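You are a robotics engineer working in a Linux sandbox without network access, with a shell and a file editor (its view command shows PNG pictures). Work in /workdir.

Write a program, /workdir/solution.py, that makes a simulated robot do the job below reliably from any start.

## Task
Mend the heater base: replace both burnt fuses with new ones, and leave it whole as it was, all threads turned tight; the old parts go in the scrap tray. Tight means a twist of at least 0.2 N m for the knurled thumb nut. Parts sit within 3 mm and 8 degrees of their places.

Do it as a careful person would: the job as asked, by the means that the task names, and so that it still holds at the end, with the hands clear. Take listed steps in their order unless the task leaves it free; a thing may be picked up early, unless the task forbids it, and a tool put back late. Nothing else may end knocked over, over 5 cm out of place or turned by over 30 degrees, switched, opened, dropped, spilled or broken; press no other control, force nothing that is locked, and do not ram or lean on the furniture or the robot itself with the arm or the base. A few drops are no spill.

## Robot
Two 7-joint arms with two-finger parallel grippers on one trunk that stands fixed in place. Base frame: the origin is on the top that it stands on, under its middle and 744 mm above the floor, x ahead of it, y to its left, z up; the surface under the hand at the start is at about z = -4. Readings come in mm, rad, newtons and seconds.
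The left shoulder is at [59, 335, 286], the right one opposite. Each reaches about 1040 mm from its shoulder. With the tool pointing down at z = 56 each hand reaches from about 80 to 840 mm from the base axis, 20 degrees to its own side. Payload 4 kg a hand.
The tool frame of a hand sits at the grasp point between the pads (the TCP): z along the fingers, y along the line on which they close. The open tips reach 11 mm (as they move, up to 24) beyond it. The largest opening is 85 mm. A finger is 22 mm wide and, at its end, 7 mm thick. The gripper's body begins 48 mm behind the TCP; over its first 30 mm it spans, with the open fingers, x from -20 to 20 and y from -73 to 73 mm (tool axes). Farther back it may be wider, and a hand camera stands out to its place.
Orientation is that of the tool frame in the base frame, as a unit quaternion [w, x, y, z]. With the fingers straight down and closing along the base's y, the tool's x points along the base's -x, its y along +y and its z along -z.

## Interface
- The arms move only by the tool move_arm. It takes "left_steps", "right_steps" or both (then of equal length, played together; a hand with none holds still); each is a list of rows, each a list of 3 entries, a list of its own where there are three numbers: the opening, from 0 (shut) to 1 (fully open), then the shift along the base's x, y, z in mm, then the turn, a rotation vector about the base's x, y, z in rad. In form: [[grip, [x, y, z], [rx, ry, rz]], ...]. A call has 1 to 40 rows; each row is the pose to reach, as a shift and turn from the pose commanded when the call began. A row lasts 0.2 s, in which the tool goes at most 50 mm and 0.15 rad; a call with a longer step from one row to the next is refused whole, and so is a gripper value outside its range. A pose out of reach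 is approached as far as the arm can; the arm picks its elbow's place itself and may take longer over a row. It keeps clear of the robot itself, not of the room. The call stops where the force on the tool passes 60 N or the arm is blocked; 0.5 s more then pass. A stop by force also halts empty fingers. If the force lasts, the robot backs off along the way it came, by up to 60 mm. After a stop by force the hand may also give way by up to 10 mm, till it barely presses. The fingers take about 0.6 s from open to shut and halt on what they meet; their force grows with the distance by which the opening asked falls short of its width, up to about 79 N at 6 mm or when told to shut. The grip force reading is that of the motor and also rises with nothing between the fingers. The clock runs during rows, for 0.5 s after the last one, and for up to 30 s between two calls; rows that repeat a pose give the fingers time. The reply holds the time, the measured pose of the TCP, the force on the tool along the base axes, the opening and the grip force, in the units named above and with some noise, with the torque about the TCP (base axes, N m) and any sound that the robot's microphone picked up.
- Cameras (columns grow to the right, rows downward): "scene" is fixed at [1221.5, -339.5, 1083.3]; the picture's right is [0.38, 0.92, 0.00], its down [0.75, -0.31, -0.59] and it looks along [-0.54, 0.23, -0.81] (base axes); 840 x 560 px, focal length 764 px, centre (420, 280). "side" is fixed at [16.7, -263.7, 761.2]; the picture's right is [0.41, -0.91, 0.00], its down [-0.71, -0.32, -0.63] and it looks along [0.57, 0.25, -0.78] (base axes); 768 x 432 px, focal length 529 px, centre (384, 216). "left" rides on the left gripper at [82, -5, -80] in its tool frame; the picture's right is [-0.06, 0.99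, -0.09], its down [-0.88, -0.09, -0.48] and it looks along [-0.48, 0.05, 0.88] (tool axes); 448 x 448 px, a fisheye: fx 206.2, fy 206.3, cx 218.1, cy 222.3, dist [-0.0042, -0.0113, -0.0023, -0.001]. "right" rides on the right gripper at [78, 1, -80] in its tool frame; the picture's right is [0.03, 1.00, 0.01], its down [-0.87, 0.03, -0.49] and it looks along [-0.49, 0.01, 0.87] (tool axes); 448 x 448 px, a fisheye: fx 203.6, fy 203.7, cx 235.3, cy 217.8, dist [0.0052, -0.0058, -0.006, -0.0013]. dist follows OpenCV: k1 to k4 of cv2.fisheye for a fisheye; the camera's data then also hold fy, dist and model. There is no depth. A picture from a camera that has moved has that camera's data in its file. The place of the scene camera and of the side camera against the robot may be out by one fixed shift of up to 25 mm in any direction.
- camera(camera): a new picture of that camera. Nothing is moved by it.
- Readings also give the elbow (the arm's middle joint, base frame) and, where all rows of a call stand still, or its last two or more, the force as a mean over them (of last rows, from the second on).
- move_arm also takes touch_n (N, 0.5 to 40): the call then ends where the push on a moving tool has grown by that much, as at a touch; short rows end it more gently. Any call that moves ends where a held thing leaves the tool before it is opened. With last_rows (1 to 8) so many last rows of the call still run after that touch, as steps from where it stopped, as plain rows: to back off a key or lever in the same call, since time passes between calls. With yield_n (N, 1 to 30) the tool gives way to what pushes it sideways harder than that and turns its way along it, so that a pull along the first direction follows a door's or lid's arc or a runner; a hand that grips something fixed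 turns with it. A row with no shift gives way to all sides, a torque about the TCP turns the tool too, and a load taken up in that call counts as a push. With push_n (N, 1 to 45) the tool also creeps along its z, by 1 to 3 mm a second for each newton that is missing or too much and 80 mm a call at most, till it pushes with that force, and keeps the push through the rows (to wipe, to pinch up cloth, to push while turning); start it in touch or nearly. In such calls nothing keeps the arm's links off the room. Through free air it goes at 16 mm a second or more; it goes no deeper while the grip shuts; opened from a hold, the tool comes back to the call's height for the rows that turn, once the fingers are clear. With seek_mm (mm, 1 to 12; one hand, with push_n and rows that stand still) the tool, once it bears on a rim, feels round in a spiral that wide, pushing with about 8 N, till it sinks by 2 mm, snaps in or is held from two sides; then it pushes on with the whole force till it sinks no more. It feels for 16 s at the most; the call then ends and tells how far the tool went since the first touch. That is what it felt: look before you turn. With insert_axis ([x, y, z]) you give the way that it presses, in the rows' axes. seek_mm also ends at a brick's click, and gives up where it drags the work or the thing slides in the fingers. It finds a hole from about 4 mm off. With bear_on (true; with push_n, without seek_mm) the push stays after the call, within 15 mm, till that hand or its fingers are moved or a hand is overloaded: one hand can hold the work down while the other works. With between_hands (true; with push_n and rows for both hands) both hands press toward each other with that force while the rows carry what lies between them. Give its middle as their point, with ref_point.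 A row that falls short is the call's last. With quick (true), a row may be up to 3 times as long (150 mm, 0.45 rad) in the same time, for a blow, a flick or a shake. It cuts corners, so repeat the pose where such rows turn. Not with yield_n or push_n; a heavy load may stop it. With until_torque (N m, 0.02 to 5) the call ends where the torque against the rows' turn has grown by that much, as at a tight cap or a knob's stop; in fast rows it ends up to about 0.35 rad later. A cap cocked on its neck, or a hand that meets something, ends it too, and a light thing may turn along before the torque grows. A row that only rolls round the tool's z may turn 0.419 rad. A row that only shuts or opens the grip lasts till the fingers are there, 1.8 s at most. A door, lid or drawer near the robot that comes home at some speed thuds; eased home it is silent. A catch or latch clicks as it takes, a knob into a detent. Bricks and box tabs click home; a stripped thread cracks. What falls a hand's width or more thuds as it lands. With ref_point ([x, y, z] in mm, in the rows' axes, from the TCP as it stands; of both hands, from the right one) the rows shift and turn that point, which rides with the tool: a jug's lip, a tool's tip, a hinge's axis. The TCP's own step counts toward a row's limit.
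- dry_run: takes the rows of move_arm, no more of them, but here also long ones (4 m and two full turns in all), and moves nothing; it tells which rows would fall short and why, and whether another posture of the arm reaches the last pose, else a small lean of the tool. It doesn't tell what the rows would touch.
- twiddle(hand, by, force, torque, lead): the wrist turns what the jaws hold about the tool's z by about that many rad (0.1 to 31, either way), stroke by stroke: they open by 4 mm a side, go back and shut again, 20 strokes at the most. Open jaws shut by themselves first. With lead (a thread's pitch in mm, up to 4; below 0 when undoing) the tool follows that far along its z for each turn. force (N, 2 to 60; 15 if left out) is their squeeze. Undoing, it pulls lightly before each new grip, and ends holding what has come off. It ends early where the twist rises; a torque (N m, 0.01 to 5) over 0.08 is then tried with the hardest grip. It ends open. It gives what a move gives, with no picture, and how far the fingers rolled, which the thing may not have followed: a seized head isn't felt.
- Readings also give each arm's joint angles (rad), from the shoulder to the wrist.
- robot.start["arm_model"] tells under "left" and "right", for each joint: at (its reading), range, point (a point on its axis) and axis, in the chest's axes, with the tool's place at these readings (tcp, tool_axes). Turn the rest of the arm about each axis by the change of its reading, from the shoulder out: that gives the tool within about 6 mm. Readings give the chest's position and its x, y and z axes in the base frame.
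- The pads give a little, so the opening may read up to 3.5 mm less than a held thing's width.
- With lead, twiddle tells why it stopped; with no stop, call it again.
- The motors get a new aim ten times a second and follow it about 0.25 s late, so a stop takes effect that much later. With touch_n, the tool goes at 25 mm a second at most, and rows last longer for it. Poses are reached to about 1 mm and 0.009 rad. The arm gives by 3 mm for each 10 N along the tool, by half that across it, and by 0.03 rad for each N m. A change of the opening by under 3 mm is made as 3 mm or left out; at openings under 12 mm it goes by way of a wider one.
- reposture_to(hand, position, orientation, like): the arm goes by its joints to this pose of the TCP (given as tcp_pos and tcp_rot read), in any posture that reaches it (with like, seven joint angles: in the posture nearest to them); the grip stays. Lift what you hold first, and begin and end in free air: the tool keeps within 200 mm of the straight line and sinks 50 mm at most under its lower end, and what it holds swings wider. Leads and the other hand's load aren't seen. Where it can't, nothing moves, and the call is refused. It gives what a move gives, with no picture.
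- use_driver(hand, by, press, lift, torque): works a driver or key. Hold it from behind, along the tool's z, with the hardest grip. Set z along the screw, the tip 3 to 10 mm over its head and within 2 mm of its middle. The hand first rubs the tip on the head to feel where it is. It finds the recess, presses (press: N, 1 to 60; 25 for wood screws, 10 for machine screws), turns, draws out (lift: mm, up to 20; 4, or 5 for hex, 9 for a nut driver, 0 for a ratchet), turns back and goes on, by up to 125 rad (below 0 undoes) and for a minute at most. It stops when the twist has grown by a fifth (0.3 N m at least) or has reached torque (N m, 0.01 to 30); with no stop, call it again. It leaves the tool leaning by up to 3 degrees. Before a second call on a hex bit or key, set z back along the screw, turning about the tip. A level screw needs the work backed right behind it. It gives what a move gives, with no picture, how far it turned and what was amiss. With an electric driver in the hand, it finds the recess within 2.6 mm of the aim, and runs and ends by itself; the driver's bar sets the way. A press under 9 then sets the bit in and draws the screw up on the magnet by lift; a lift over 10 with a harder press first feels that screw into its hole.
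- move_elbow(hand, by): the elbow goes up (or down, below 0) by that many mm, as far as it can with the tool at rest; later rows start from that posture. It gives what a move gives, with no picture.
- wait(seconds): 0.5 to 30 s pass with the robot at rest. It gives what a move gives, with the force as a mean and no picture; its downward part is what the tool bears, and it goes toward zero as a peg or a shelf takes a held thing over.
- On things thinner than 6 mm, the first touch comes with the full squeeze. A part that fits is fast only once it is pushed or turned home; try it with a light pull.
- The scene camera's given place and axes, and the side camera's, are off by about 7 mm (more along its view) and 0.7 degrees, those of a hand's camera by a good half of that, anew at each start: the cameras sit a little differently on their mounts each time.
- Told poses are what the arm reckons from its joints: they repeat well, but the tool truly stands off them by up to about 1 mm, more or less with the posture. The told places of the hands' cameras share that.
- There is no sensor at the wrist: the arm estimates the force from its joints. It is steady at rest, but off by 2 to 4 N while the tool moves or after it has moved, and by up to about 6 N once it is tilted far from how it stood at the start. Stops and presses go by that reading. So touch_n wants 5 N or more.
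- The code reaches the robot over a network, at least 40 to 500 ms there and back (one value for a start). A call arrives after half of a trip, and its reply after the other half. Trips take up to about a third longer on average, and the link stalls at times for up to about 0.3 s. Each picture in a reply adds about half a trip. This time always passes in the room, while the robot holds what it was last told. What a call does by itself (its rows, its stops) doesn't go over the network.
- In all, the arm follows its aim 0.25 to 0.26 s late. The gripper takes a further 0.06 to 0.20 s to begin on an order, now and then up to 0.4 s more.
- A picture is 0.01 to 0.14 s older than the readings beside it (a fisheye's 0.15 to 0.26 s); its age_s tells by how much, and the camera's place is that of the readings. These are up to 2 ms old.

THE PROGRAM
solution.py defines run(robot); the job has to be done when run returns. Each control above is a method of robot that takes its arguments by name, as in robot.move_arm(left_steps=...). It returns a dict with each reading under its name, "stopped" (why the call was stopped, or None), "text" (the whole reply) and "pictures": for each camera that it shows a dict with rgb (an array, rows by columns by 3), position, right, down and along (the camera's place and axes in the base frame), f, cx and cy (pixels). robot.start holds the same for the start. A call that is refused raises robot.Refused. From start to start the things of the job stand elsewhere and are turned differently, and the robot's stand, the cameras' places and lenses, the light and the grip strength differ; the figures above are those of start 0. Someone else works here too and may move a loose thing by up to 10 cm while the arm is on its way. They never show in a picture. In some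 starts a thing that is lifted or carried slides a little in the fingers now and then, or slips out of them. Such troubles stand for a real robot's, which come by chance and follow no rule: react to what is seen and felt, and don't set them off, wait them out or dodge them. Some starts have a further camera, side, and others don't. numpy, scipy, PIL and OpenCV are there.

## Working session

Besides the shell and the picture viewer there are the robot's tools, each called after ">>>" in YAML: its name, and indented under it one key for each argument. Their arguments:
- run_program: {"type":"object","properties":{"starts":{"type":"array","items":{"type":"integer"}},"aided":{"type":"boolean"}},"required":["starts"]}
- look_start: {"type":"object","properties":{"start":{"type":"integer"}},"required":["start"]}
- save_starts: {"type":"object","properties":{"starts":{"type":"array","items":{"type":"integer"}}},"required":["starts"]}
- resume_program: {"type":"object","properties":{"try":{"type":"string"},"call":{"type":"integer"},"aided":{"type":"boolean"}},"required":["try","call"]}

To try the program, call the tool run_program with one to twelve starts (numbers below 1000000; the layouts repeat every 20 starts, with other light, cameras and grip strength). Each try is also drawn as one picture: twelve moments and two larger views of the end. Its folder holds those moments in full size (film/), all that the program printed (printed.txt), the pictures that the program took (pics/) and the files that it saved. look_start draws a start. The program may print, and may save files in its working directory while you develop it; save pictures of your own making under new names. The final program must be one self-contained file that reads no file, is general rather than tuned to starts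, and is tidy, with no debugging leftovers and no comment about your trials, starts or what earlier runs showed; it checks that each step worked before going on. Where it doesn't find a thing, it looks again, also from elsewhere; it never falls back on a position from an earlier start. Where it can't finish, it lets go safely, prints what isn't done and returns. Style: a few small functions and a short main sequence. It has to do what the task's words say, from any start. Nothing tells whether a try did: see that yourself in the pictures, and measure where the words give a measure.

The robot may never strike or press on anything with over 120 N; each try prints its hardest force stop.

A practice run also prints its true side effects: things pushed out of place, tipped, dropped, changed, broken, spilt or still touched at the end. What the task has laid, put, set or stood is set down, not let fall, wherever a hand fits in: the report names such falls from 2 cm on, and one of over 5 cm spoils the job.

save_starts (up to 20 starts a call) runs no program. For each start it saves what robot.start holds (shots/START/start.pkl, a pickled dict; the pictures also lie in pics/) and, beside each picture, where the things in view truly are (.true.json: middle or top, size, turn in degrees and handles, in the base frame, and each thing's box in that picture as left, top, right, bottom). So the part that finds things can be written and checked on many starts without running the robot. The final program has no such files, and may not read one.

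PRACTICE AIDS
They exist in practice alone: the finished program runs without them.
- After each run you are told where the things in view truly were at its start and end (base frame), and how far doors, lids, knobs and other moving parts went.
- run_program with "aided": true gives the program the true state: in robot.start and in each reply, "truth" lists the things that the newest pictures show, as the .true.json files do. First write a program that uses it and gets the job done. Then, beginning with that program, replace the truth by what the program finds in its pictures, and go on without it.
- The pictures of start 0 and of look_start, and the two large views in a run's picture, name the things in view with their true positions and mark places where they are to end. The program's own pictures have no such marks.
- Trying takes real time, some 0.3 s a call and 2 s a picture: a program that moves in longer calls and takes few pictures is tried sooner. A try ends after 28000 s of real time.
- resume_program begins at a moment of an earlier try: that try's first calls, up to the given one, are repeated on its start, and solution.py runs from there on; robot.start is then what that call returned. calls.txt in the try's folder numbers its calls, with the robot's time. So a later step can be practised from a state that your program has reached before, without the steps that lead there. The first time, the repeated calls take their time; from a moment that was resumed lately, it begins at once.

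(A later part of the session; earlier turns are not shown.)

View /workdir/tmp/sheet0.png

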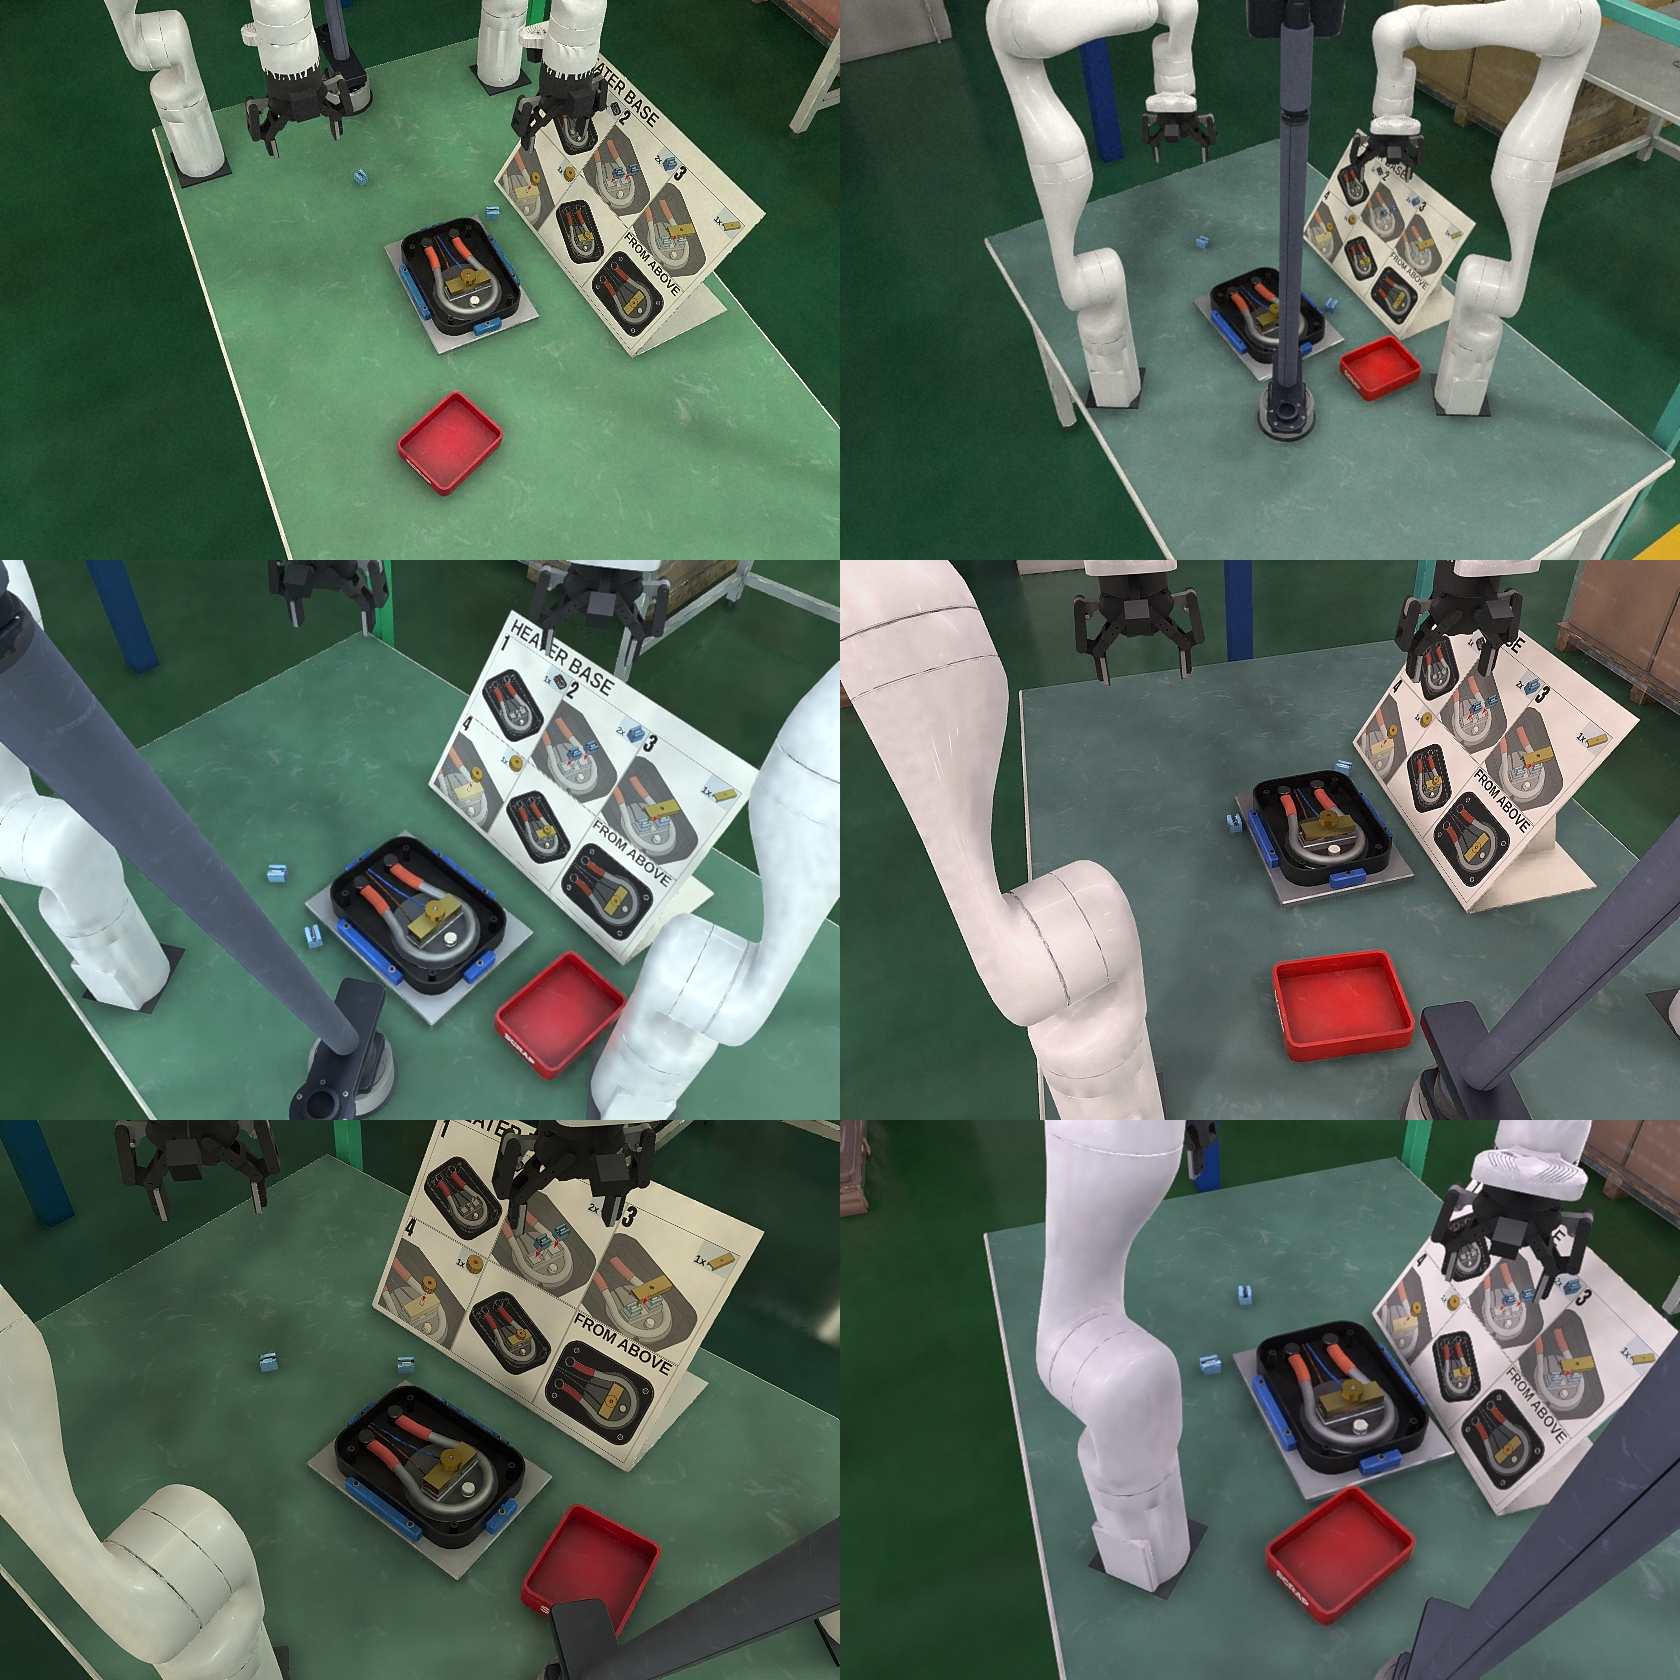

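View /workdir/tmp/sheet1.png

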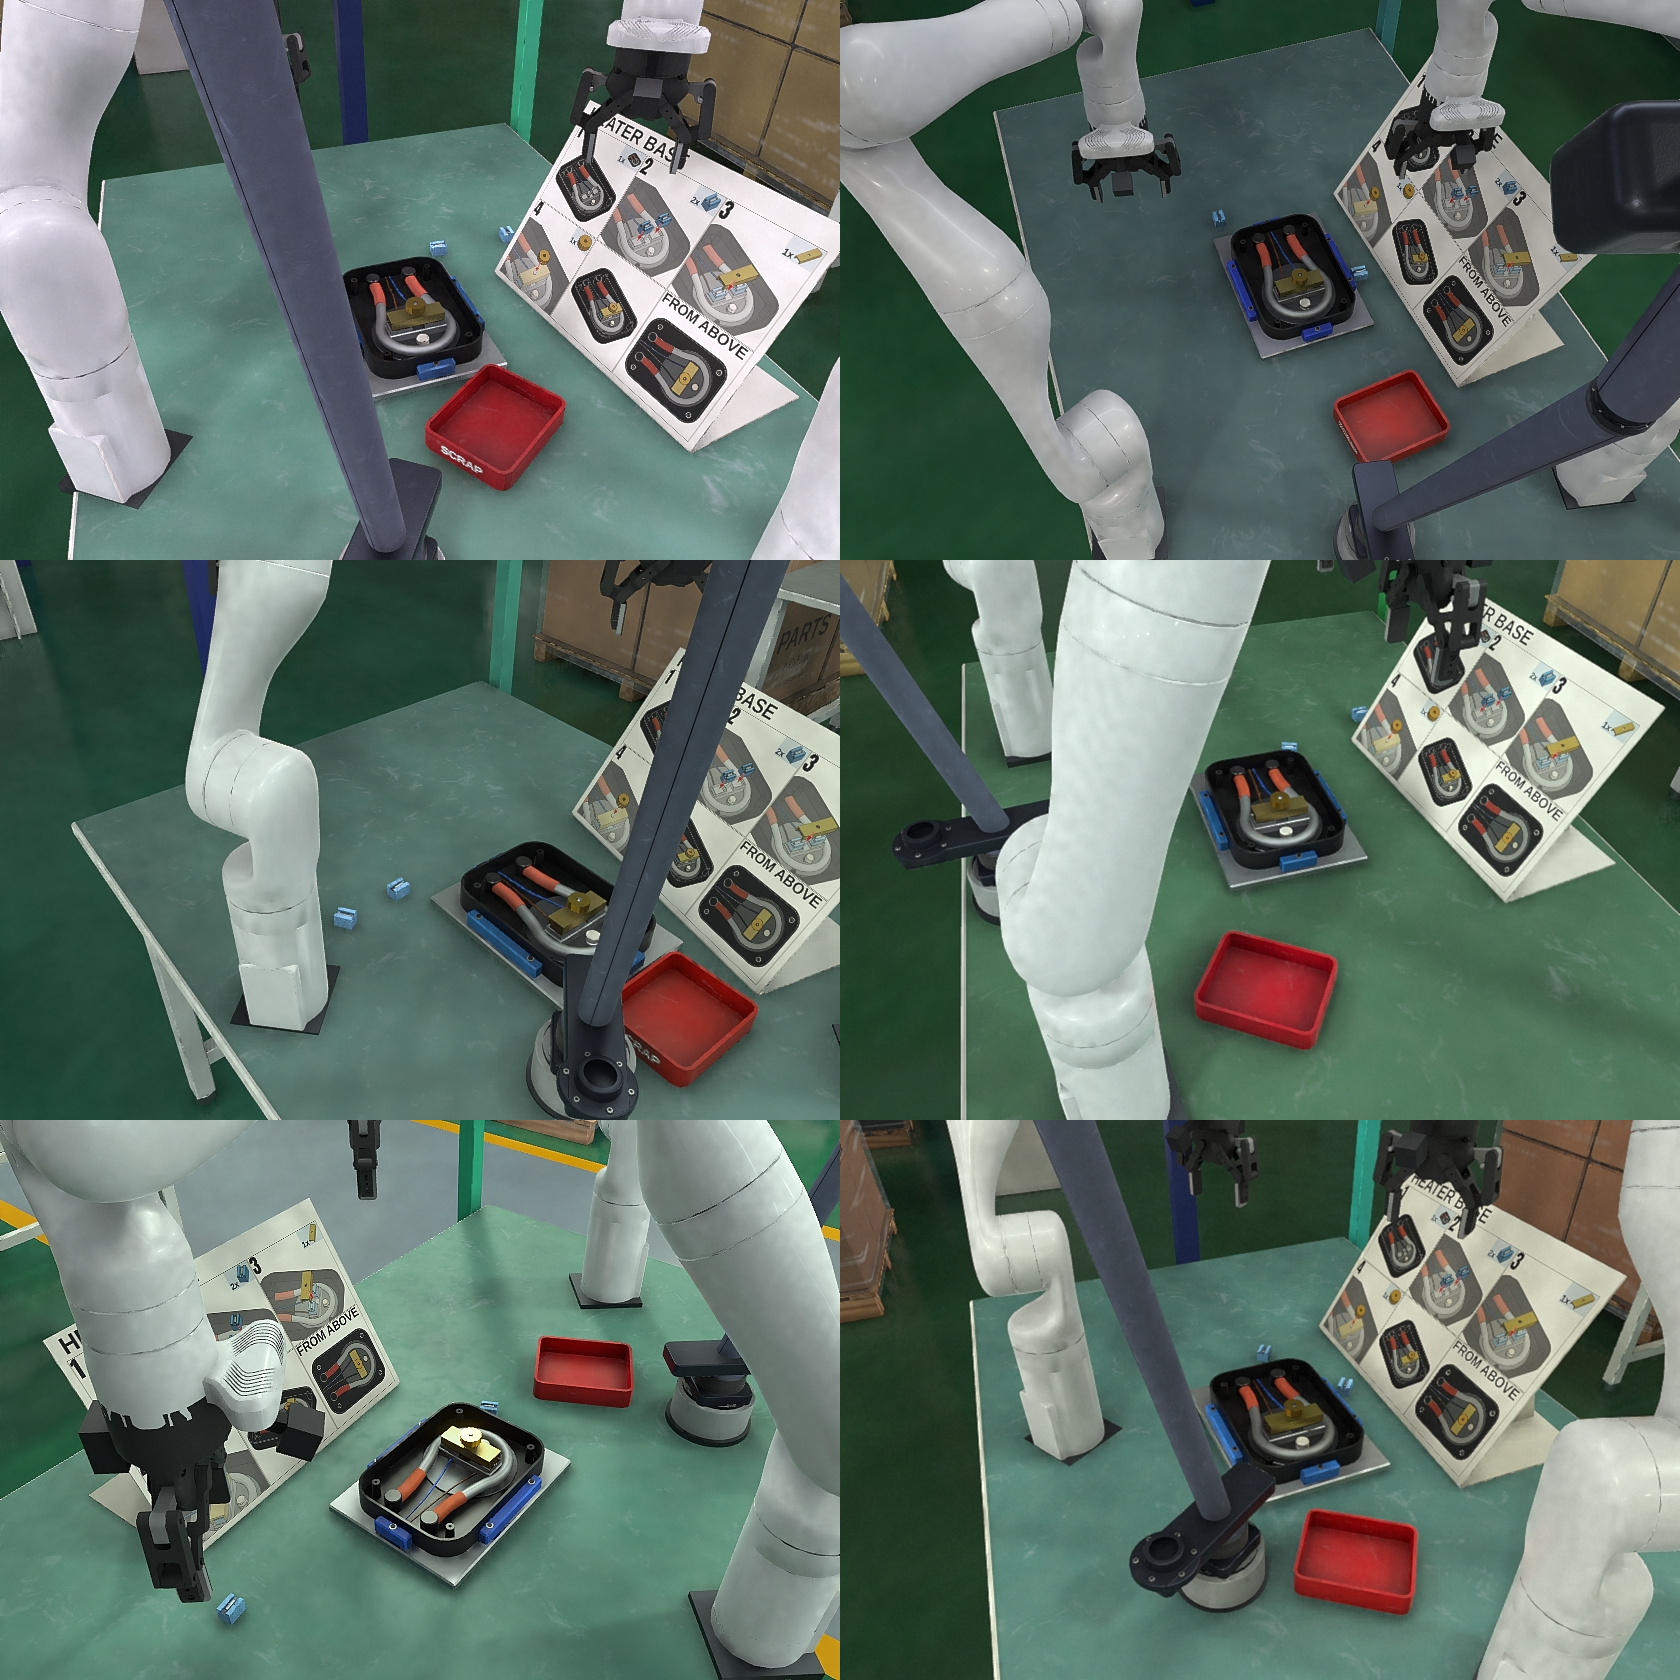

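```bash
cd /workdir && python3 -c "
import json,pickle,glob
for i in range(20):
    T={}
    for f in glob.glob(f'shots/{i}/pics/*.true.json'):
        for t in json.load(open(f))['things']:
            T[(t['name'],tuple(t.get('centre',t.get('top'))))]=t
    d=pickle.load(open(f'shots/{i}/start.pkl','rb'))
    print(i,list(d['pictures']),d['left_tcp_pos'],d['right_tcp_pos'],d['pictures']['scene']['position'])
    for k in sorted(T): t=T[k]; print('   ',k[0][:12],k[1],t['size'],t['yaw'],t.get('tilt'),t.get('foot_top_z'))
"
```

```text
0 ['scene', 'right', 'left', 'side'] [513.6, 178.8, 268.8] [420.6, -187.3, 319.6] [1221.5 -339.5 1083.3]
    clamp bar (567.0, 16.0, 41.0) [24.0, 73.0, 12.0] 0.0 0 [35.0, 47.0]
    coffee maker (533.0, 16.0, 34.0) [212.0, 154.0, 55.0] 0.0 0 [7.0, 62.0]
    knurled thum (567.0, 16.0, 55.0) [26.0, 25.0, 14.0] -109.0 0 [48.0, 62.0]
    leaflet (557.0, 295.0, 135.0) [442.0, 203.0, 279.0] 4.0 0 [-4.0, 275.0]
    new fuse (234.0, -56.0, 4.0) [17.0, 23.0, 17.0] 105.0 0 [-4.0, 13.0]
    new fuse (418.0, 138.0, 4.0) [17.0, 23.0, 17.0] 160.0 0 [-4.0, 13.0]
    scrap tray (807.0, -125.0, -1.0) [92.0, 119.0] 21.0 None None
1 ['scene', 'right', 'left', 'side'] [404.2, 218.9, 311.7] [417.8, -192.8, 262.5] [-908.8   17.  1147.7]
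    burnt fuse (236.0, 2.0, 39.0) [19.0, 26.0, 19.0] -146.0 0 [30.0, 49.0]
    clamp bar (222.0, 23.0, 46.0) [27.0, 81.0, 13.0] -146.0 0 [39.0, 52.0]
    coffee maker (253.0, 44.0, 39.0) [235.0, 171.0, 61.0] -146.0 0 [8.0, 69.0]
    knurled thum (222.0, 23.0, 61.0) [29.0, 27.0, 16.0] 128.0 0 [53.0, 69.0]
    leaflet (425.0, -210.0, 122.0) [401.0, 184.0, 254.0] -150.0 0 [-4.0, 249.0]
    new fuse (298.0, -94.0, 5.0) [19.0, 26.0, 19.0] -115.0 0 [-4.0, 15.0]
    new fuse (508.0, 202.0, 5.0) [19.0, 26.0, 19.0] -31.0 0 [-4.0, 15.0]
    scrap tray (117.0, -183.0, 0.0) [92.0, 118.0] -149.0 None None
    scrap tray (117.0, -183.0, 11.0) [105.0, 131.0, 31.0] -149.0 0 [-4.0, 26.0]
2 ['scene', 'right', 'left', 'side'] [438.2, 137.9, 339.2] [420.4, -186.0, 360.3] [-293.  -171.2  824.5]
    burnt fuse (196.0, -39.0, 42.0) [19.0, 25.0, 19.0] -122.0 0 [32.0, 51.0]
    clamp bar (217.0, -52.0, 48.0) [26.0, 78.0, 12.0] -122.0 0 [42.0, 54.0]
    coffee maker (237.0, -21.0, 41.0) [227.0, 165.0, 59.0] -122.0 0 [12.0, 71.0]
    knurled thum (217.0, -52.0, 62.0) [28.0, 27.0, 15.0] -122.0 0 [54.0, 69.0]
    leaflet (444.0, -205.0, 136.0) [433.0, 199.0, 274.0] -129.0 0 [-1.0, 273.0]
    new fuse (171.0, 112.0, 9.0) [19.0, 25.0, 19.0] 123.0 0 [-1.0, 18.0]
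    new fuse (264.0, 202.0, 9.0) [19.0, 25.0, 19.0] -169.0 0 [-1.0, 18.0]
    scrap tray (135.0, -236.0, 3.0) [89.0, 133.0] -126.0 None None
3 ['scene', 'right', 'left', 'side'] [482.1, 251.1, 280.8] [442.5, -124.8, 268.4] [-282.2  257.5  652.2]
    burnt fuse (426.0, 47.0, 40.0) [18.0, 24.0, 18.0] -174.0 0 [31.0, 49.0]
    clamp bar (428.0, 23.0, 46.0) [25.0, 75.0, 12.0] -174.0 0 [40.0, 52.0]
    coffee maker (462.0, 27.0, 39.0) [216.0, 157.0, 56.0] -174.0 0 [11.0, 67.0]
    knurled thum (428.0, 23.0, 60.0) [27.0, 25.0, 15.0] -40.0 0 [53.0, 68.0]
    leaflet (495.0, -209.0, 135.0) [428.0, 196.0, 270.0] -176.0 0 [0.0, 270.0]
    new fuse (508.0, 146.0, 8.0) [18.0, 24.0, 18.0] -86.0 0 [0.0, 17.0]
    new fuse (620.0, -56.0, 8.0) [18.0, 24.0, 18.0] -34.0 0 [0.0, 17.0]
    scrap tray (156.0, 77.0, 4.0) [101.0, 126.0] 179.0 None None
    scrap tray (156.0, 77.0, 15.0) [116.0, 140.0, 30.0] 179.0 0 [0.0, 29.0]
4 ['scene', 'right', 'left', 'side'] [447.8, 307.7, 319.6] [374.6, -38.0, 321.7] [-220.5  203.7  763.7]
    burnt fuse (275.0, 98.0, 33.0) [17.0, 23.0, 17.0] -139.0 0 [24.0, 41.0]
    clamp bar (290.0, 80.0, 38.0) [24.0, 72.0, 11.0] -139.0 0 [33.0, 44.0]
    coffee maker (315.0, 102.0, 32.0) [209.0, 152.0, 54.0] -139.0 0 [5.0, 59.0]
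    knurled thum (290.0, 80.0, 51.0) [26.0, 24.0, 14.0] 46.0 0 [44.0, 59.0]
    leaflet (517.0, -80.0, 135.0) [447.0, 205.0, 282.0] -141.0 0 [-6.0, 276.0]
    new fuse (494.0, 106.0, 2.0) [17.0, 23.0, 17.0] -4.0 0 [-6.0, 11.0]
    new fuse (526.0, 295.0, 2.0) [17.0, 23.0, 17.0] 7.0 0 [-6.0, 11.0]
    scrap tray (146.0, -54.0, -2.0) [97.0, 119.0] -132.0 None None
    scrap tray (146.0, -54.0, 9.0) [112.0, 132.0, 32.0] -132.0 0 [-6.0, 25.0]
5 ['scene', 'right', 'left', 'side'] [406.4, 477.4, 282.6] [371.6, 56.8, 252.8] [-256.8   67.5  680.5]
    burnt fuse (318.0, 201.0, 42.0) [19.0, 26.0, 19.0] -136.0 0 [33.0, 52.0]
    clamp bar (336.0, 182.0, 49.0) [27.0, 81.0, 13.0] -136.0 0 [42.0, 55.0]
    coffee maker (363.0, 209.0, 42.0) [236.0, 172.0, 61.0] -136.0 0 [11.0, 72.0]
    knurled thum (336.0, 182.0, 63.0) [29.0, 28.0, 16.0] -136.0 0 [55.0, 71.0]
    leaflet (476.0, 27.0, 122.0) [392.0, 180.0, 248.0] -141.0 0 [-2.0, 246.0]
    new fuse (355.0, 399.0, 8.0) [19.0, 26.0, 19.0] 42.0 0 [-2.0, 18.0]
    new fuse (524.0, 420.0, 8.0) [19.0, 26.0, 19.0] -61.0 0 [-2.0, 18.0]
    scrap tray (139.0, 127.0, 2.0) [93.0, 129.0] -117.0 None None
    scrap tray (139.0, 127.0, 13.0) [106.0, 144.0, 28.0] -117.0 0 [-2.0, 27.0]
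6 ['scene', 'right', 'left', 'side'] [479.6, 351.8, 258.6] [437.3, -142.2, 262.2] [-281.4 -121.1  587.7]
    burnt fuse (334.0, 107.0, 39.0) [17.0, 23.0, 17.0] -144.0 0 [30.0, 47.0]
    burnt fuse (361.0, 70.0, 39.0) [17.0, 23.0, 17.0] -144.0 0 [30.0, 47.0]
    clamp bar (348.0, 89.0, 44.0) [24.0, 73.0, 11.0] -144.0 0 [39.0, 50.0]
    coffee maker (375.0, 108.0, 38.0) [210.0, 153.0, 55.0] -144.0 0 [11.0, 66.0]
    knurled thum (348.0, 89.0, 59.0) [26.0, 25.0, 14.0] 86.0 0 [52.0, 66.0]
    leaflet (461.0, -182.0, 125.0) [396.0, 181.0, 250.0] -134.0 0 [0.0, 250.0]
    new fuse (565.0, 120.0, 8.0) [17.0, 23.0, 17.0] 33.0 0 [0.0, 17.0]
    new fuse (638.0, 25.0, 8.0) [17.0, 23.0, 17.0] 123.0 0 [0.0, 17.0]
    scrap tray (226.0, -47.0, 3.0) [97.0, 123.0] -110.0 None None
    scrap tray (226.0, -47.0, 14.0) [112.0, 137.0, 29.0] -110.0 0 [0.0, 28.0]
7 ['scene', 'right', 'left', 'side'] [461.4, 287.5, 248.5] [436.8, -145.1, 270.1] [-327.7  194.8 1069.6]
    burnt fuse (412.0, 65.0, 36.0) [18.0, 24.0, 18.0] -167.0 0 [27.0, 46.0]
    clamp bar (418.0, 41.0, 42.0) [25.0, 77.0, 12.0] -167.0 0 [36.0, 49.0]
    coffee maker (452.0, 49.0, 36.0) [222.0, 162.0, 58.0] -167.0 0 [7.0, 65.0]
    knurled thum (418.0, 41.0, 58.0) [27.0, 26.0, 15.0] 122.0 0 [50.0, 65.0]
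    leaflet (460.0, -217.0, 134.0) [440.0, 202.0, 278.0] -164.0 0 [-5.0, 273.0]
    new fuse (452.0, -70.0, 4.0) [18.0, 24.0, 18.0] -173.0 0 [-5.0, 13.0]
    new fuse (604.0, 158.0, 4.0) [18.0, 24.0, 18.0] 100.0 0 [-5.0, 13.0]
    scrap tray (173.0, -61.0, -1.0) [99.0, 129.0] -163.0 None None
    scrap tray (173.0, -61.0, 10.0) [114.0, 144.0, 31.0] -163.0 0 [-5.0, 26.0]
8 ['scene', 'right', 'left', 'side'] [467.5, 451.1, 287.0] [372.4, -53.8, 346.7] [-467.9   91.9  634.1]
    burnt fuse (189.0, 21.0, 39.0) [18.0, 24.0, 18.0] -133.0 0 [30.0, 48.0]
    burnt fuse (224.0, -13.0, 39.0) [18.0, 24.0, 18.0] -133.0 0 [30.0, 48.0]
    clamp bar (206.0, 4.0, 45.0) [25.0, 77.0, 12.0] -133.0 0 [39.0, 51.0]
    coffee maker (231.0, 30.0, 38.0) [222.0, 162.0, 58.0] -133.0 0 [9.0, 67.0]
    knurled thum (206.0, 4.0, 58.0) [27.0, 26.0, 15.0] -133.0 0 [51.0, 66.0]
    leaflet (363.0, -182.0, 124.0) [400.0, 183.0, 253.0] -149.0 0 [-3.0, 250.0]
    new fuse (191.0, 293.0, 6.0) [18.0, 24.0, 18.0] 170.0 0 [-3.0, 15.0]
    new fuse (258.0, 236.0, 6.0) [18.0, 24.0, 18.0] 50.0 0 [-3.0, 15.0]
    scrap tray (90.0, -108.0, 1.0) [101.0, 124.0] -133.0 None None
    scrap tray (90.0, -108.0, 12.0) [116.0, 138.0, 30.0] -133.0 0 [-3.0, 27.0]
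9 ['scene', 'right', 'left', 'side'] [489.3, 237.6, 278.5] [440.1, -134.0, 309.6] [  75.7 -690.   635.1]
    burnt fuse (326.0, -5.0, 30.0) [17.0, 23.0, 17.0] -93.0 0 [21.0, 38.0]
    clamp bar (349.0, -6.0, 35.0) [24.0, 73.0, 12.0] -93.0 0 [30.0, 41.0]
    coffee maker (351.0, 28.0, 29.0) [212.0, 154.0, 55.0] -93.0 0 [2.0, 57.0]
    knurled thum (349.0, -6.0, 48.0) [26.0, 25.0, 14.0] -93.0 0 [41.0, 55.0]
    leaflet (645.0, -24.0, 115.0) [394.0, 181.0, 249.0] -87.0 0 [-10.0, 239.0]
    new fuse (435.0, 168.0, -1.0) [17.0, 23.0, 17.0] -117.0 0 [-10.0, 8.0]
    new fuse (589.0, 226.0, -1.0) [17.0, 23.0, 17.0] -90.0 0 [-10.0, 8.0]
    scrap tray (238.0, -252.0, -6.0) [94.0, 120.0] -129.0 None None
    scrap tray (238.0, -252.0, 4.0) [107.0, 134.0, 28.0] -129.0 0 [-10.0, 18.0]
10 ['scene', 'right', 'left', 'side'] [562.7, 394.9, 250.0] [445.1, -114.4, 306.1] [405.7 772.9 673.2]
    burnt fuse (315.0, 99.0, 32.0) [17.0, 23.0, 17.0] -132.0 0 [23.0, 40.0]
    burnt fuse (349.0, 68.0, 31.0) [17.0, 23.0, 17.0] -132.0 0 [23.0, 40.0]
    clamp bar (332.0, 84.0, 37.0) [24.0, 74.0, 12.0] -132.0 0 [31.0, 43.0]
    coffee maker (354.0, 109.0, 31.0) [213.0, 155.0, 55.0] -132.0 0 [4.0, 59.0]
    knurled thum (332.0, 84.0, 50.0) [26.0, 25.0, 15.0] -132.0 0 [43.0, 58.0]
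    leaflet (609.0, -1.0, 118.0) [398.0, 182.0, 251.0] -128.0 0 [-8.0, 243.0]
    new fuse (295.0, -27.0, 1.0) [17.0, 23.0, 17.0] -104.0 0 [-8.0, 9.0]
    new fuse (602.0, 280.0, 1.0) [17.0, 23.0, 17.0] 148.0 0 [-8.0, 9.0]
    scrap tray (151.0, -99.0, -4.0) [101.0, 123.0] -103.0 None None
    scrap tray (151.0, -99.0, 7.0) [116.0, 136.0, 31.0] -103.0 0 [-8.0, 23.0]
11 ['scene', 'right', 'left', 'side'] [425.2, 338.4, 254.1] [374.6, -36.2, 309.6] [-341.2 -305.2  582.4]
    burnt fuse (210.0, 70.0, 43.0) [19.0, 25.0, 19.0] -122.0 0 [33.0, 52.0]
    clamp bar (232.0, 56.0, 49.0) [26.0, 80.0, 13.0] -122.0 0 [43.0, 55.0]
    coffee maker (251.0, 88.0, 42.0) [230.0, 168.0, 60.0] -122.0 0 [12.0, 72.0]
    knurled thum (232.0, 56.0, 65.0) [28.0, 27.0, 16.0] -164.0 0 [57.0, 73.0]
    leaflet (495.0, -42.0, 140.0) [444.0, 204.0, 280.0] -123.0 0 [0.0, 280.0]
    new fuse (387.0, 61.0, 9.0) [19.0, 25.0, 19.0] -74.0 0 [0.0, 19.0]
    new fuse (393.0, 223.0, 9.0) [19.0, 25.0, 19.0] -70.0 0 [0.0, 19.0]
    scrap tray (95.0, -122.0, 4.0) [91.0, 118.0] -157.0 None None
    scrap tray (95.0, -122.0, 15.0) [105.0, 131.0, 31.0] -157.0 0 [0.0, 31.0]
12 ['scene', 'right', 'left', 'side'] [439.0, 136.6, 322.7] [434.4, -153.5, 263.4] [1105.9 -336.4 1119.2]
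    clamp bar (476.0, -21.0, 42.0) [27.0, 81.0, 13.0] -7.0 0 [35.0, 48.0]
    coffee maker (439.0, -17.0, 35.0) [235.0, 171.0, 61.0] -7.0 0 [4.0, 65.0]
    knurled thum (476.0, -21.0, 56.0) [29.0, 27.0, 16.0] -7.0 0 [48.0, 64.0]
    leaflet (595.0, 226.0, 120.0) [406.0, 186.0, 256.0] 3.0 0 [-8.0, 248.0]
    new fuse (193.0, 118.0, 1.0) [19.0, 26.0, 19.0] -55.0 0 [-8.0, 11.0]
    new fuse (221.0, 11.0, 1.0) [19.0, 26.0, 19.0] 89.0 0 [-8.0, 11.0]
    scrap tray (725.0, -144.0, -4.0) [99.0, 135.0] 11.0 None None
    scrap tray (725.0, -144.0, 7.0) [113.0, 150.0, 31.0] 11.0 0 [-8.0, 23.0]
13 ['scene', 'right', 'left', 'side'] [473.2, 267.3, 307.7] [453.3, -77.7, 322.9] [440.1 694.7 636.9]
    burnt fuse (252.0, 57.0, 37.0) [17.0, 23.0, 17.0] -142.0 0 [28.0, 45.0]
    clamp bar (266.0, 39.0, 42.0) [24.0, 73.0, 12.0] -142.0 0 [37.0, 48.0]
    coffee maker (292.0, 60.0, 36.0) [211.0, 153.0, 55.0] -142.0 0 [9.0, 63.0]
    knurled thum (266.0, 39.0, 56.0) [26.0, 25.0, 14.0] 24.0 0 [48.0, 63.0]
    leaflet (506.0, -82.0, 122.0) [394.0, 181.0, 249.0] -146.0 0 [-3.0, 246.0]
    new fuse (486.0, 102.0, 6.0) [17.0, 23.0, 17.0] 34.0 0 [-3.0, 14.0]
    new fuse (570.0, 144.0, 6.0) [17.0, 23.0, 17.0] 148.0 0 [-3.0, 14.0]
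    scrap tray (100.0, -110.0, 1.0) [95.0, 136.0] -140.0 None None
14 ['scene', 'right', 'left', 'side'] [397.4, 431.2, 309.8] [376.3, 2.8, 298.7] [ -37.8 -230.1  747.1]
    clamp bar (224.0, 199.0, 40.0) [23.0, 71.0, 11.0] -99.0 0 [35.0, 46.0]
    coffee maker (229.0, 231.0, 34.0) [206.0, 150.0, 53.0] -99.0 0 [8.0, 61.0]
    knurled thum (224.0, 199.0, 54.0) [25.0, 24.0, 14.0] 43.0 0 [47.0, 61.0]
    leaflet (511.0, 114.0, 120.0) [391.0, 179.0, 247.0] -95.0 0 [-4.0, 243.0]
    new fuse (241.0, 419.0, 5.0) [17.0, 22.0, 17.0] 175.0 0 [-4.0, 13.0]
    new fuse (298.0, 398.0, 5.0) [17.0, 22.0, 17.0] -23.0 0 [-4.0, 13.0]
    scrap tray (178.0, 22.0, 0.0) [90.0, 121.0] -77.0 None None
    scrap tray (178.0, 22.0, 12.0) [103.0, 134.0, 31.0] -77.0 0 [-4.0, 27.0]
15 ['scene', 'right', 'left', 'side'] [364.8, 468.8, 334.5] [369.8, 70.9, 352.4] [133.2 900.8 713.4]
    clamp bar (302.0, 256.0, 42.0) [24.0, 72.0, 11.0] -90.0 0 [36.0, 47.0]
    coffee maker (302.0, 289.0, 35.0) [210.0, 153.0, 54.0] -90.0 0 [8.0, 63.0]
    knurled thum (302.0, 256.0, 56.0) [26.0, 24.0, 14.0] 79.0 0 [49.0, 63.0]
    leaflet (549.0, 267.0, 128.0) [415.0, 190.0, 262.0] -102.0 0 [-3.0, 259.0]
    new fuse (174.0, 418.0, 5.0) [17.0, 23.0, 17.0] -102.0 0 [-3.0, 14.0]
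    new fuse (321.0, 591.0, 5.0) [17.0, 23.0, 17.0] 98.0 0 [-3.0, 14.0]
    scrap tray (238.0, 20.0, 1.0) [96.0, 136.0] -93.0 None None
    scrap tray (238.0, 20.0, 13.0) [110.0, 152.0, 32.0] -93.0 0 [-3.0, 29.0]
16 ['scene', 'right', 'left', 'side'] [400.2, 227.2, 311.3] [428.2, -166.7, 343.0] [1071.7  413.8  568.3]
    burnt fuse (429.0, 62.0, 35.0) [18.0, 23.0, 18.0] -173.0 0 [26.0, 44.0]
    clamp bar (432.0, 38.0, 41.0) [24.0, 74.0, 12.0] -173.0 0 [35.0, 46.0]
    coffee maker (466.0, 43.0, 34.0) [214.0, 156.0, 56.0] -173.0 0 [7.0, 62.0]
    knurled thum (432.0, 38.0, 54.0) [26.0, 25.0, 15.0] -173.0 0 [46.0, 61.0]
    leaflet (512.0, -220.0, 136.0) [447.0, 205.0, 282.0] -171.0 0 [-5.0, 277.0]
    new fuse (723.0, 23.0, 4.0) [18.0, 23.0, 18.0] 153.0 0 [-5.0, 13.0]
    new fuse (790.0, 50.0, 4.0) [18.0, 23.0, 18.0] -1.0 0 [-5.0, 13.0]
    scrap tray (198.0, -81.0, -1.0) [96.0, 129.0] 171.0 None None
    scrap tray (198.0, -81.0, 10.0) [110.0, 143.0, 29.0] 171.0 0 [-5.0, 24.0]
17 ['scene', 'right', 'left', 'side'] [410.9, 630.5, 296.8] [376.1, 5.0, 336.5] [-176.7 -412.6  640.9]
    burnt fuse (239.0, 127.0, 34.0) [18.0, 23.0, 18.0] -91.0 0 [25.0, 43.0]
    burnt fuse (286.0, 127.0, 34.0) [18.0, 23.0, 18.0] -91.0 0 [25.0, 43.0]
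    clamp bar (263.0, 127.0, 40.0) [24.0, 74.0, 12.0] -91.0 0 [34.0, 45.0]
    coffee maker (263.0, 161.0, 33.0) [214.0, 156.0, 55.0] -91.0 0 [6.0, 61.0]
    knurled thum (263.0, 127.0, 54.0) [26.0, 25.0, 15.0] 154.0 0 [47.0, 62.0]
    leaflet (475.0, -9.0, 132.0) [436.0, 200.0, 275.0] -91.0 0 [-6.0, 269.0]
    new fuse (139.0, 173.0, 3.0) [18.0, 23.0, 18.0] -82.0 0 [-6.0, 11.0]
    new fuse (287.0, 349.0, 3.0) [18.0, 23.0, 18.0] -13.0 0 [-6.0, 11.0]
    scrap tray (161.0, -109.0, -2.0) [96.0, 123.0] -87.0 None None
    scrap tray (161.0, -109.0, 9.0) [110.0, 137.0, 31.0] -87.0 0 [-6.0, 25.0]
18 ['scene', 'right', 'left', 'side'] [428.4, 167.4, 308.9] [405.1, -218.3, 356.6] [130.1 625.5 632.9]
    burnt fuse (326.0, -65.0, 38.0) [19.0, 25.0, 19.0] -102.0 0 [29.0, 48.0]
    clamp bar (350.0, -70.0, 45.0) [26.0, 78.0, 12.0] -102.0 0 [38.0, 51.0]
    coffee maker (357.0, -35.0, 38.0) [227.0, 165.0, 59.0] -102.0 0 [9.0, 67.0]
    knurled thum (350.0, -70.0, 58.0) [28.0, 26.0, 15.0] -102.0 0 [51.0, 66.0]
    leaflet (615.0, -97.0, 134.0) [436.0, 200.0, 275.0] -107.0 0 [-4.0, 272.0]
    new fuse (253.0, 200.0, 6.0) [19.0, 25.0, 19.0] -42.0 0 [-4.0, 15.0]
    new fuse (367.0, 171.0, 6.0) [19.0, 25.0, 19.0] 163.0 0 [-4.0, 15.0]
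    scrap tray (332.0, -236.0, 0.0) [92.0, 136.0] -91.0 None None
    scrap tray (332.0, -236.0, 11.0) [105.0, 151.0, 29.0] -91.0 0 [-4.0, 25.0]
19 ['scene', 'right', 'left', 'side'] [429.7, 456.0, 332.7] [370.1, 67.6, 327.7] [ 235.7 1262.4  722.8]
    clamp bar (254.0, 248.0, 44.0) [24.0, 74.0, 12.0] -98.0 0 [38.0, 50.0]
    coffee maker (259.0, 282.0, 38.0) [216.0, 157.0, 56.0] -98.0 0 [10.0, 66.0]
    knurled thum (254.0, 248.0, 57.0) [26.0, 25.0, 15.0] -98.0 0 [50.0, 65.0]
    leaflet (478.0, 228.0, 123.0) [395.0, 181.0, 250.0] -110.0 0 [-2.0, 248.0]
    new fuse (223.0, 574.0, 7.0) [18.0, 24.0, 18.0] 78.0 0 [-2.0, 16.0]
    new fuse (264.0, 438.0, 7.0) [18.0, 24.0, 18.0] 16.0 0 [-2.0, 16.0]
    scrap tray (194.0, -27.0, 3.0) [92.0, 124.0] -114.0 None None
    scrap tray (194.0, -27.0, 14.0) [106.0, 138.0, 31.0] -114.0 0 [-2.0, 30.0]
```

```bash
cd /workdir && python3 -c "
from PIL import Image
a=Image.open('shots/4/pics/000_scene.png').crop((360,0,780,360)).resize((1260,1080),Image.LANCZOS)
a.save('tmp/a.png')
a=Image.open('shots/10/pics/000_scene.png').crop((320,260,580,480)).resize((1040,880),Image.LANCZOS)
a.save('tmp/b.png')
"
```

```text
(no output)
```

View /workdir/tmp/a.png

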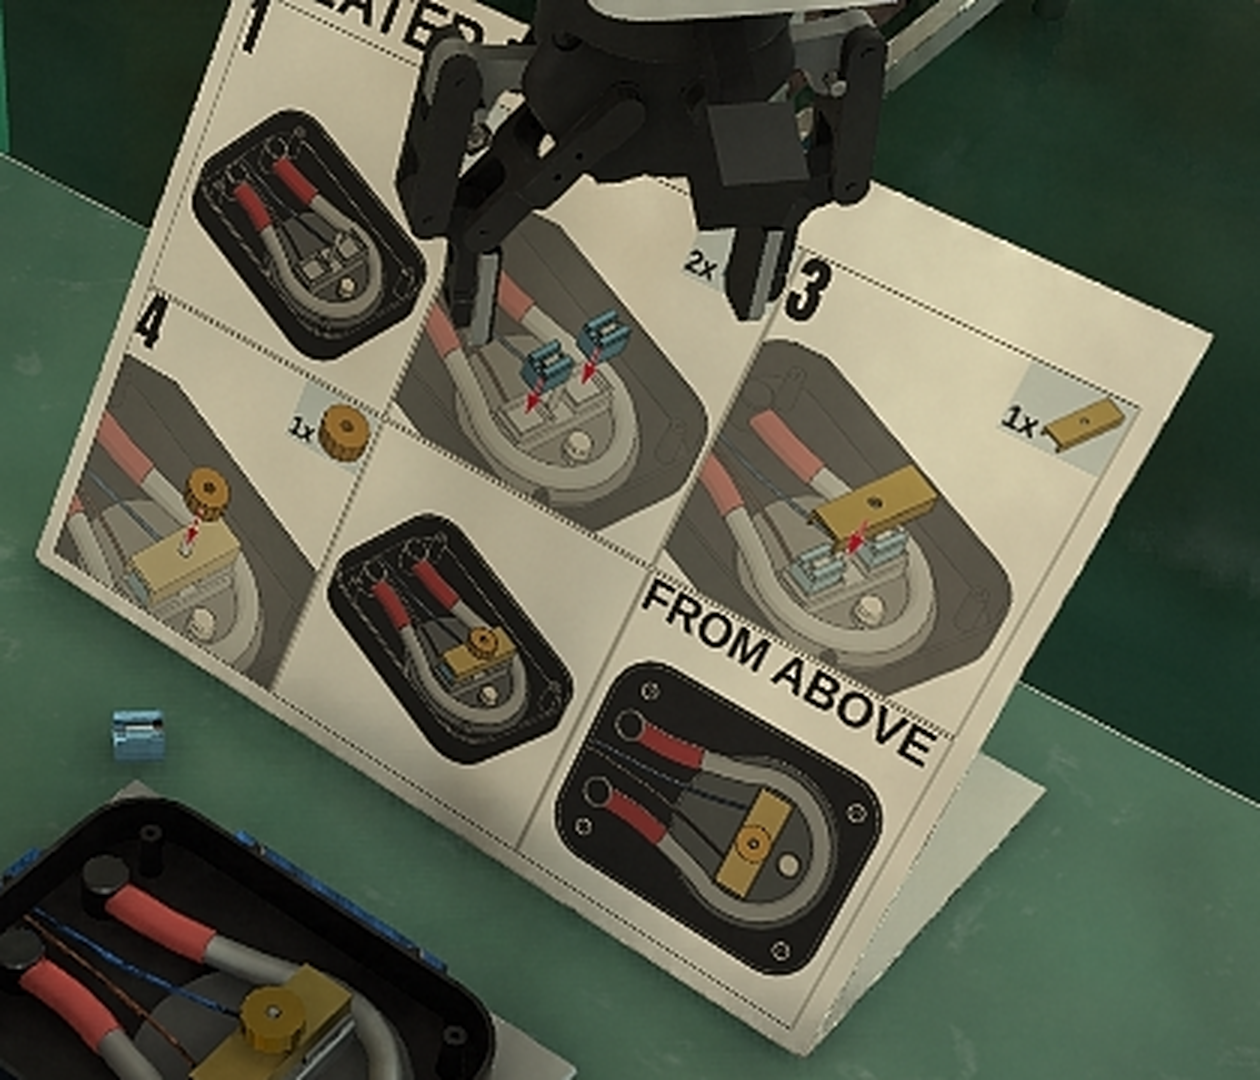

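View /workdir/tmp/b.png

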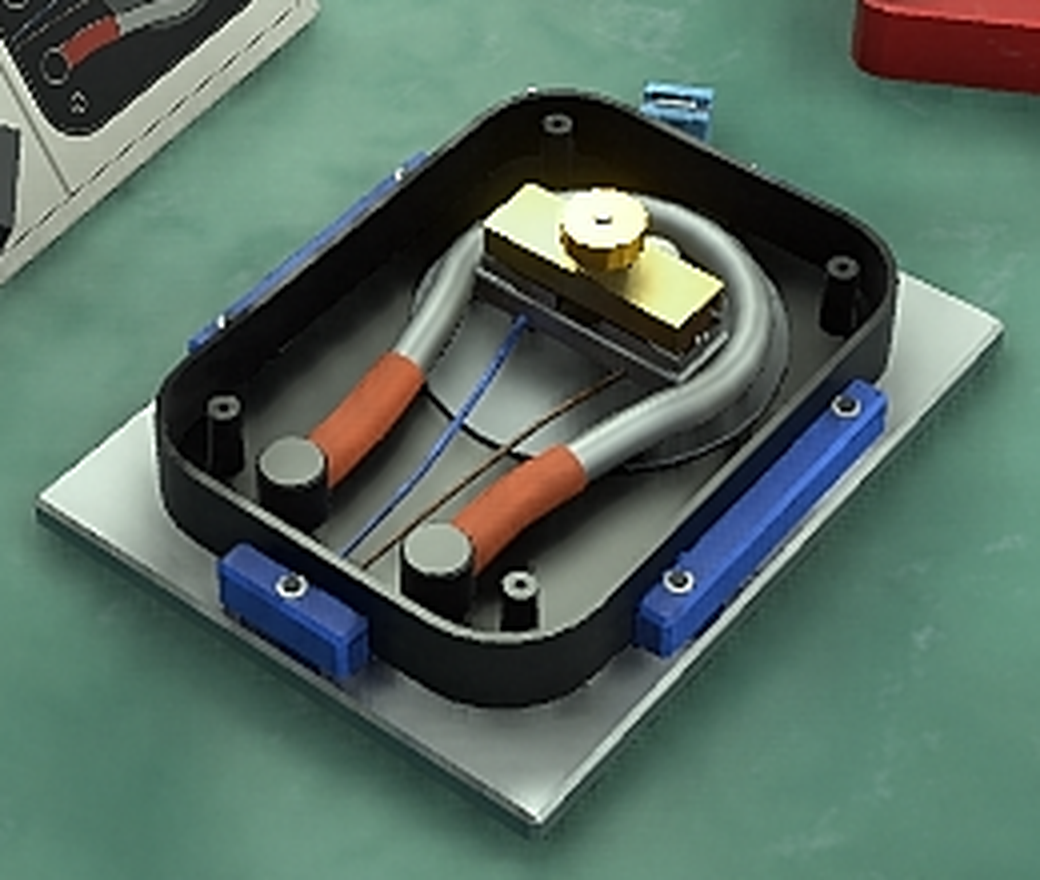

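```bash
cd /workdir
cat > solution.py <<'EOF'
import numpy as np, time
from scipy.spatial.transform import Rotation as Rot

def down(yaw):
    c, s = np.cos(yaw), np.sin(yaw)
    return np.array([[-c, -s, 0], [-s, c, 0], [0, 0, -1.0]])

class Arm:
    def __init__(s, robot, side):
        s.robot, s.side, s.last, s.grip = robot, side, robot.start, 1.0
    @property
    def p(s): return np.array(s.last[s.side + '_tcp_pos'], float)
    @property
    def R(s):
        w, x, y, z = s.last[s.side + '_tcp_rot']; return Rot.from_quat([x, y, z, w]).as_matrix()
    def show(s, tag):
        r = s.last; k = s.side
        print(tag, r['t'], r[k+'_tcp_pos'], r[k+'_tcp_rot'], 'F', r[k+'_ft_force'], 'M', r[k+'_moment'], 'w', r[k+'_grip_width'], r[k+'_finger_force'], r['stopped'], list(r.get('pictures', {})))
    def go(s, p=None, R=None, grip=None, step=40, hold=0, **kw):
        if grip is not None: s.grip = grip / 85
        d = np.zeros(3) if p is None else np.array(p) - s.p
        rv = np.zeros(3) if R is None else Rot.from_matrix(R @ s.R.T).as_rotvec()
        n = int(max(1, np.ceil(np.linalg.norm(d) / step), np.ceil(np.linalg.norm(rv) / 0.14)))
        rows = [[s.grip, (d * i / n).tolist(), (rv * i / n).tolist()] for i in range(1, n + 1)]
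        rows += [rows[-1]] * hold
        t = time.time()
        s.last = s.robot.move_arm(**{s.side + '_steps': rows}, **kw)
        s.show('go %.1fs' % (time.time() - t))
    def pic(s):
        s.last = s.robot.camera(camera=s.side)
        return s.last

def run(robot):
    print([x for x in dir(robot) if not x.startswith('_')])
    T = robot.start['truth']
    print(T)
    things = T['things'] if isinstance(T, dict) else T
    nut = [t for t in things if 'nut' in t['name']][0]
    bar = [t for t in things if 'bar' in t['name']][0]
    a = Arm(robot, 'right')
    c = np.array(nut['centre']); top = nut['foot_top_z'][1]
    yaw = np.radians(bar['yaw']) + np.pi / 2
    a.go([c[0], c[1] - 60, 200], down(yaw), hold=1)
    print(a.last['text'], list(a.last))
    r = a.pic(); print(r['text'], list(r))
    a.go([c[0], c[1], top + 60], down(yaw), hold=1); a.pic()
    a.go([c[0], c[1], top + 30], down(yaw), hold=1); a.pic()
    a.go([c[0], c[1] + 60, top + 30], down(yaw), hold=1); a.pic()
    a.go([c[0], c[1], top + 30], down(yaw), grip=40, hold=2); a.pic()
    a.go([c[0], c[1], top + 12], down(yaw), hold=2); a.pic()
    a.go(grip=24, hold=2); a.pic()
    t = time.time()
    a.last = robot.twiddle(hand='right', by=-31, force=30, lead=-1.0)
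    print(time.time() - t, a.last['text'])
    a.pic()
    print(a.last['truth'])
EOF
```

```text
(no output)
```

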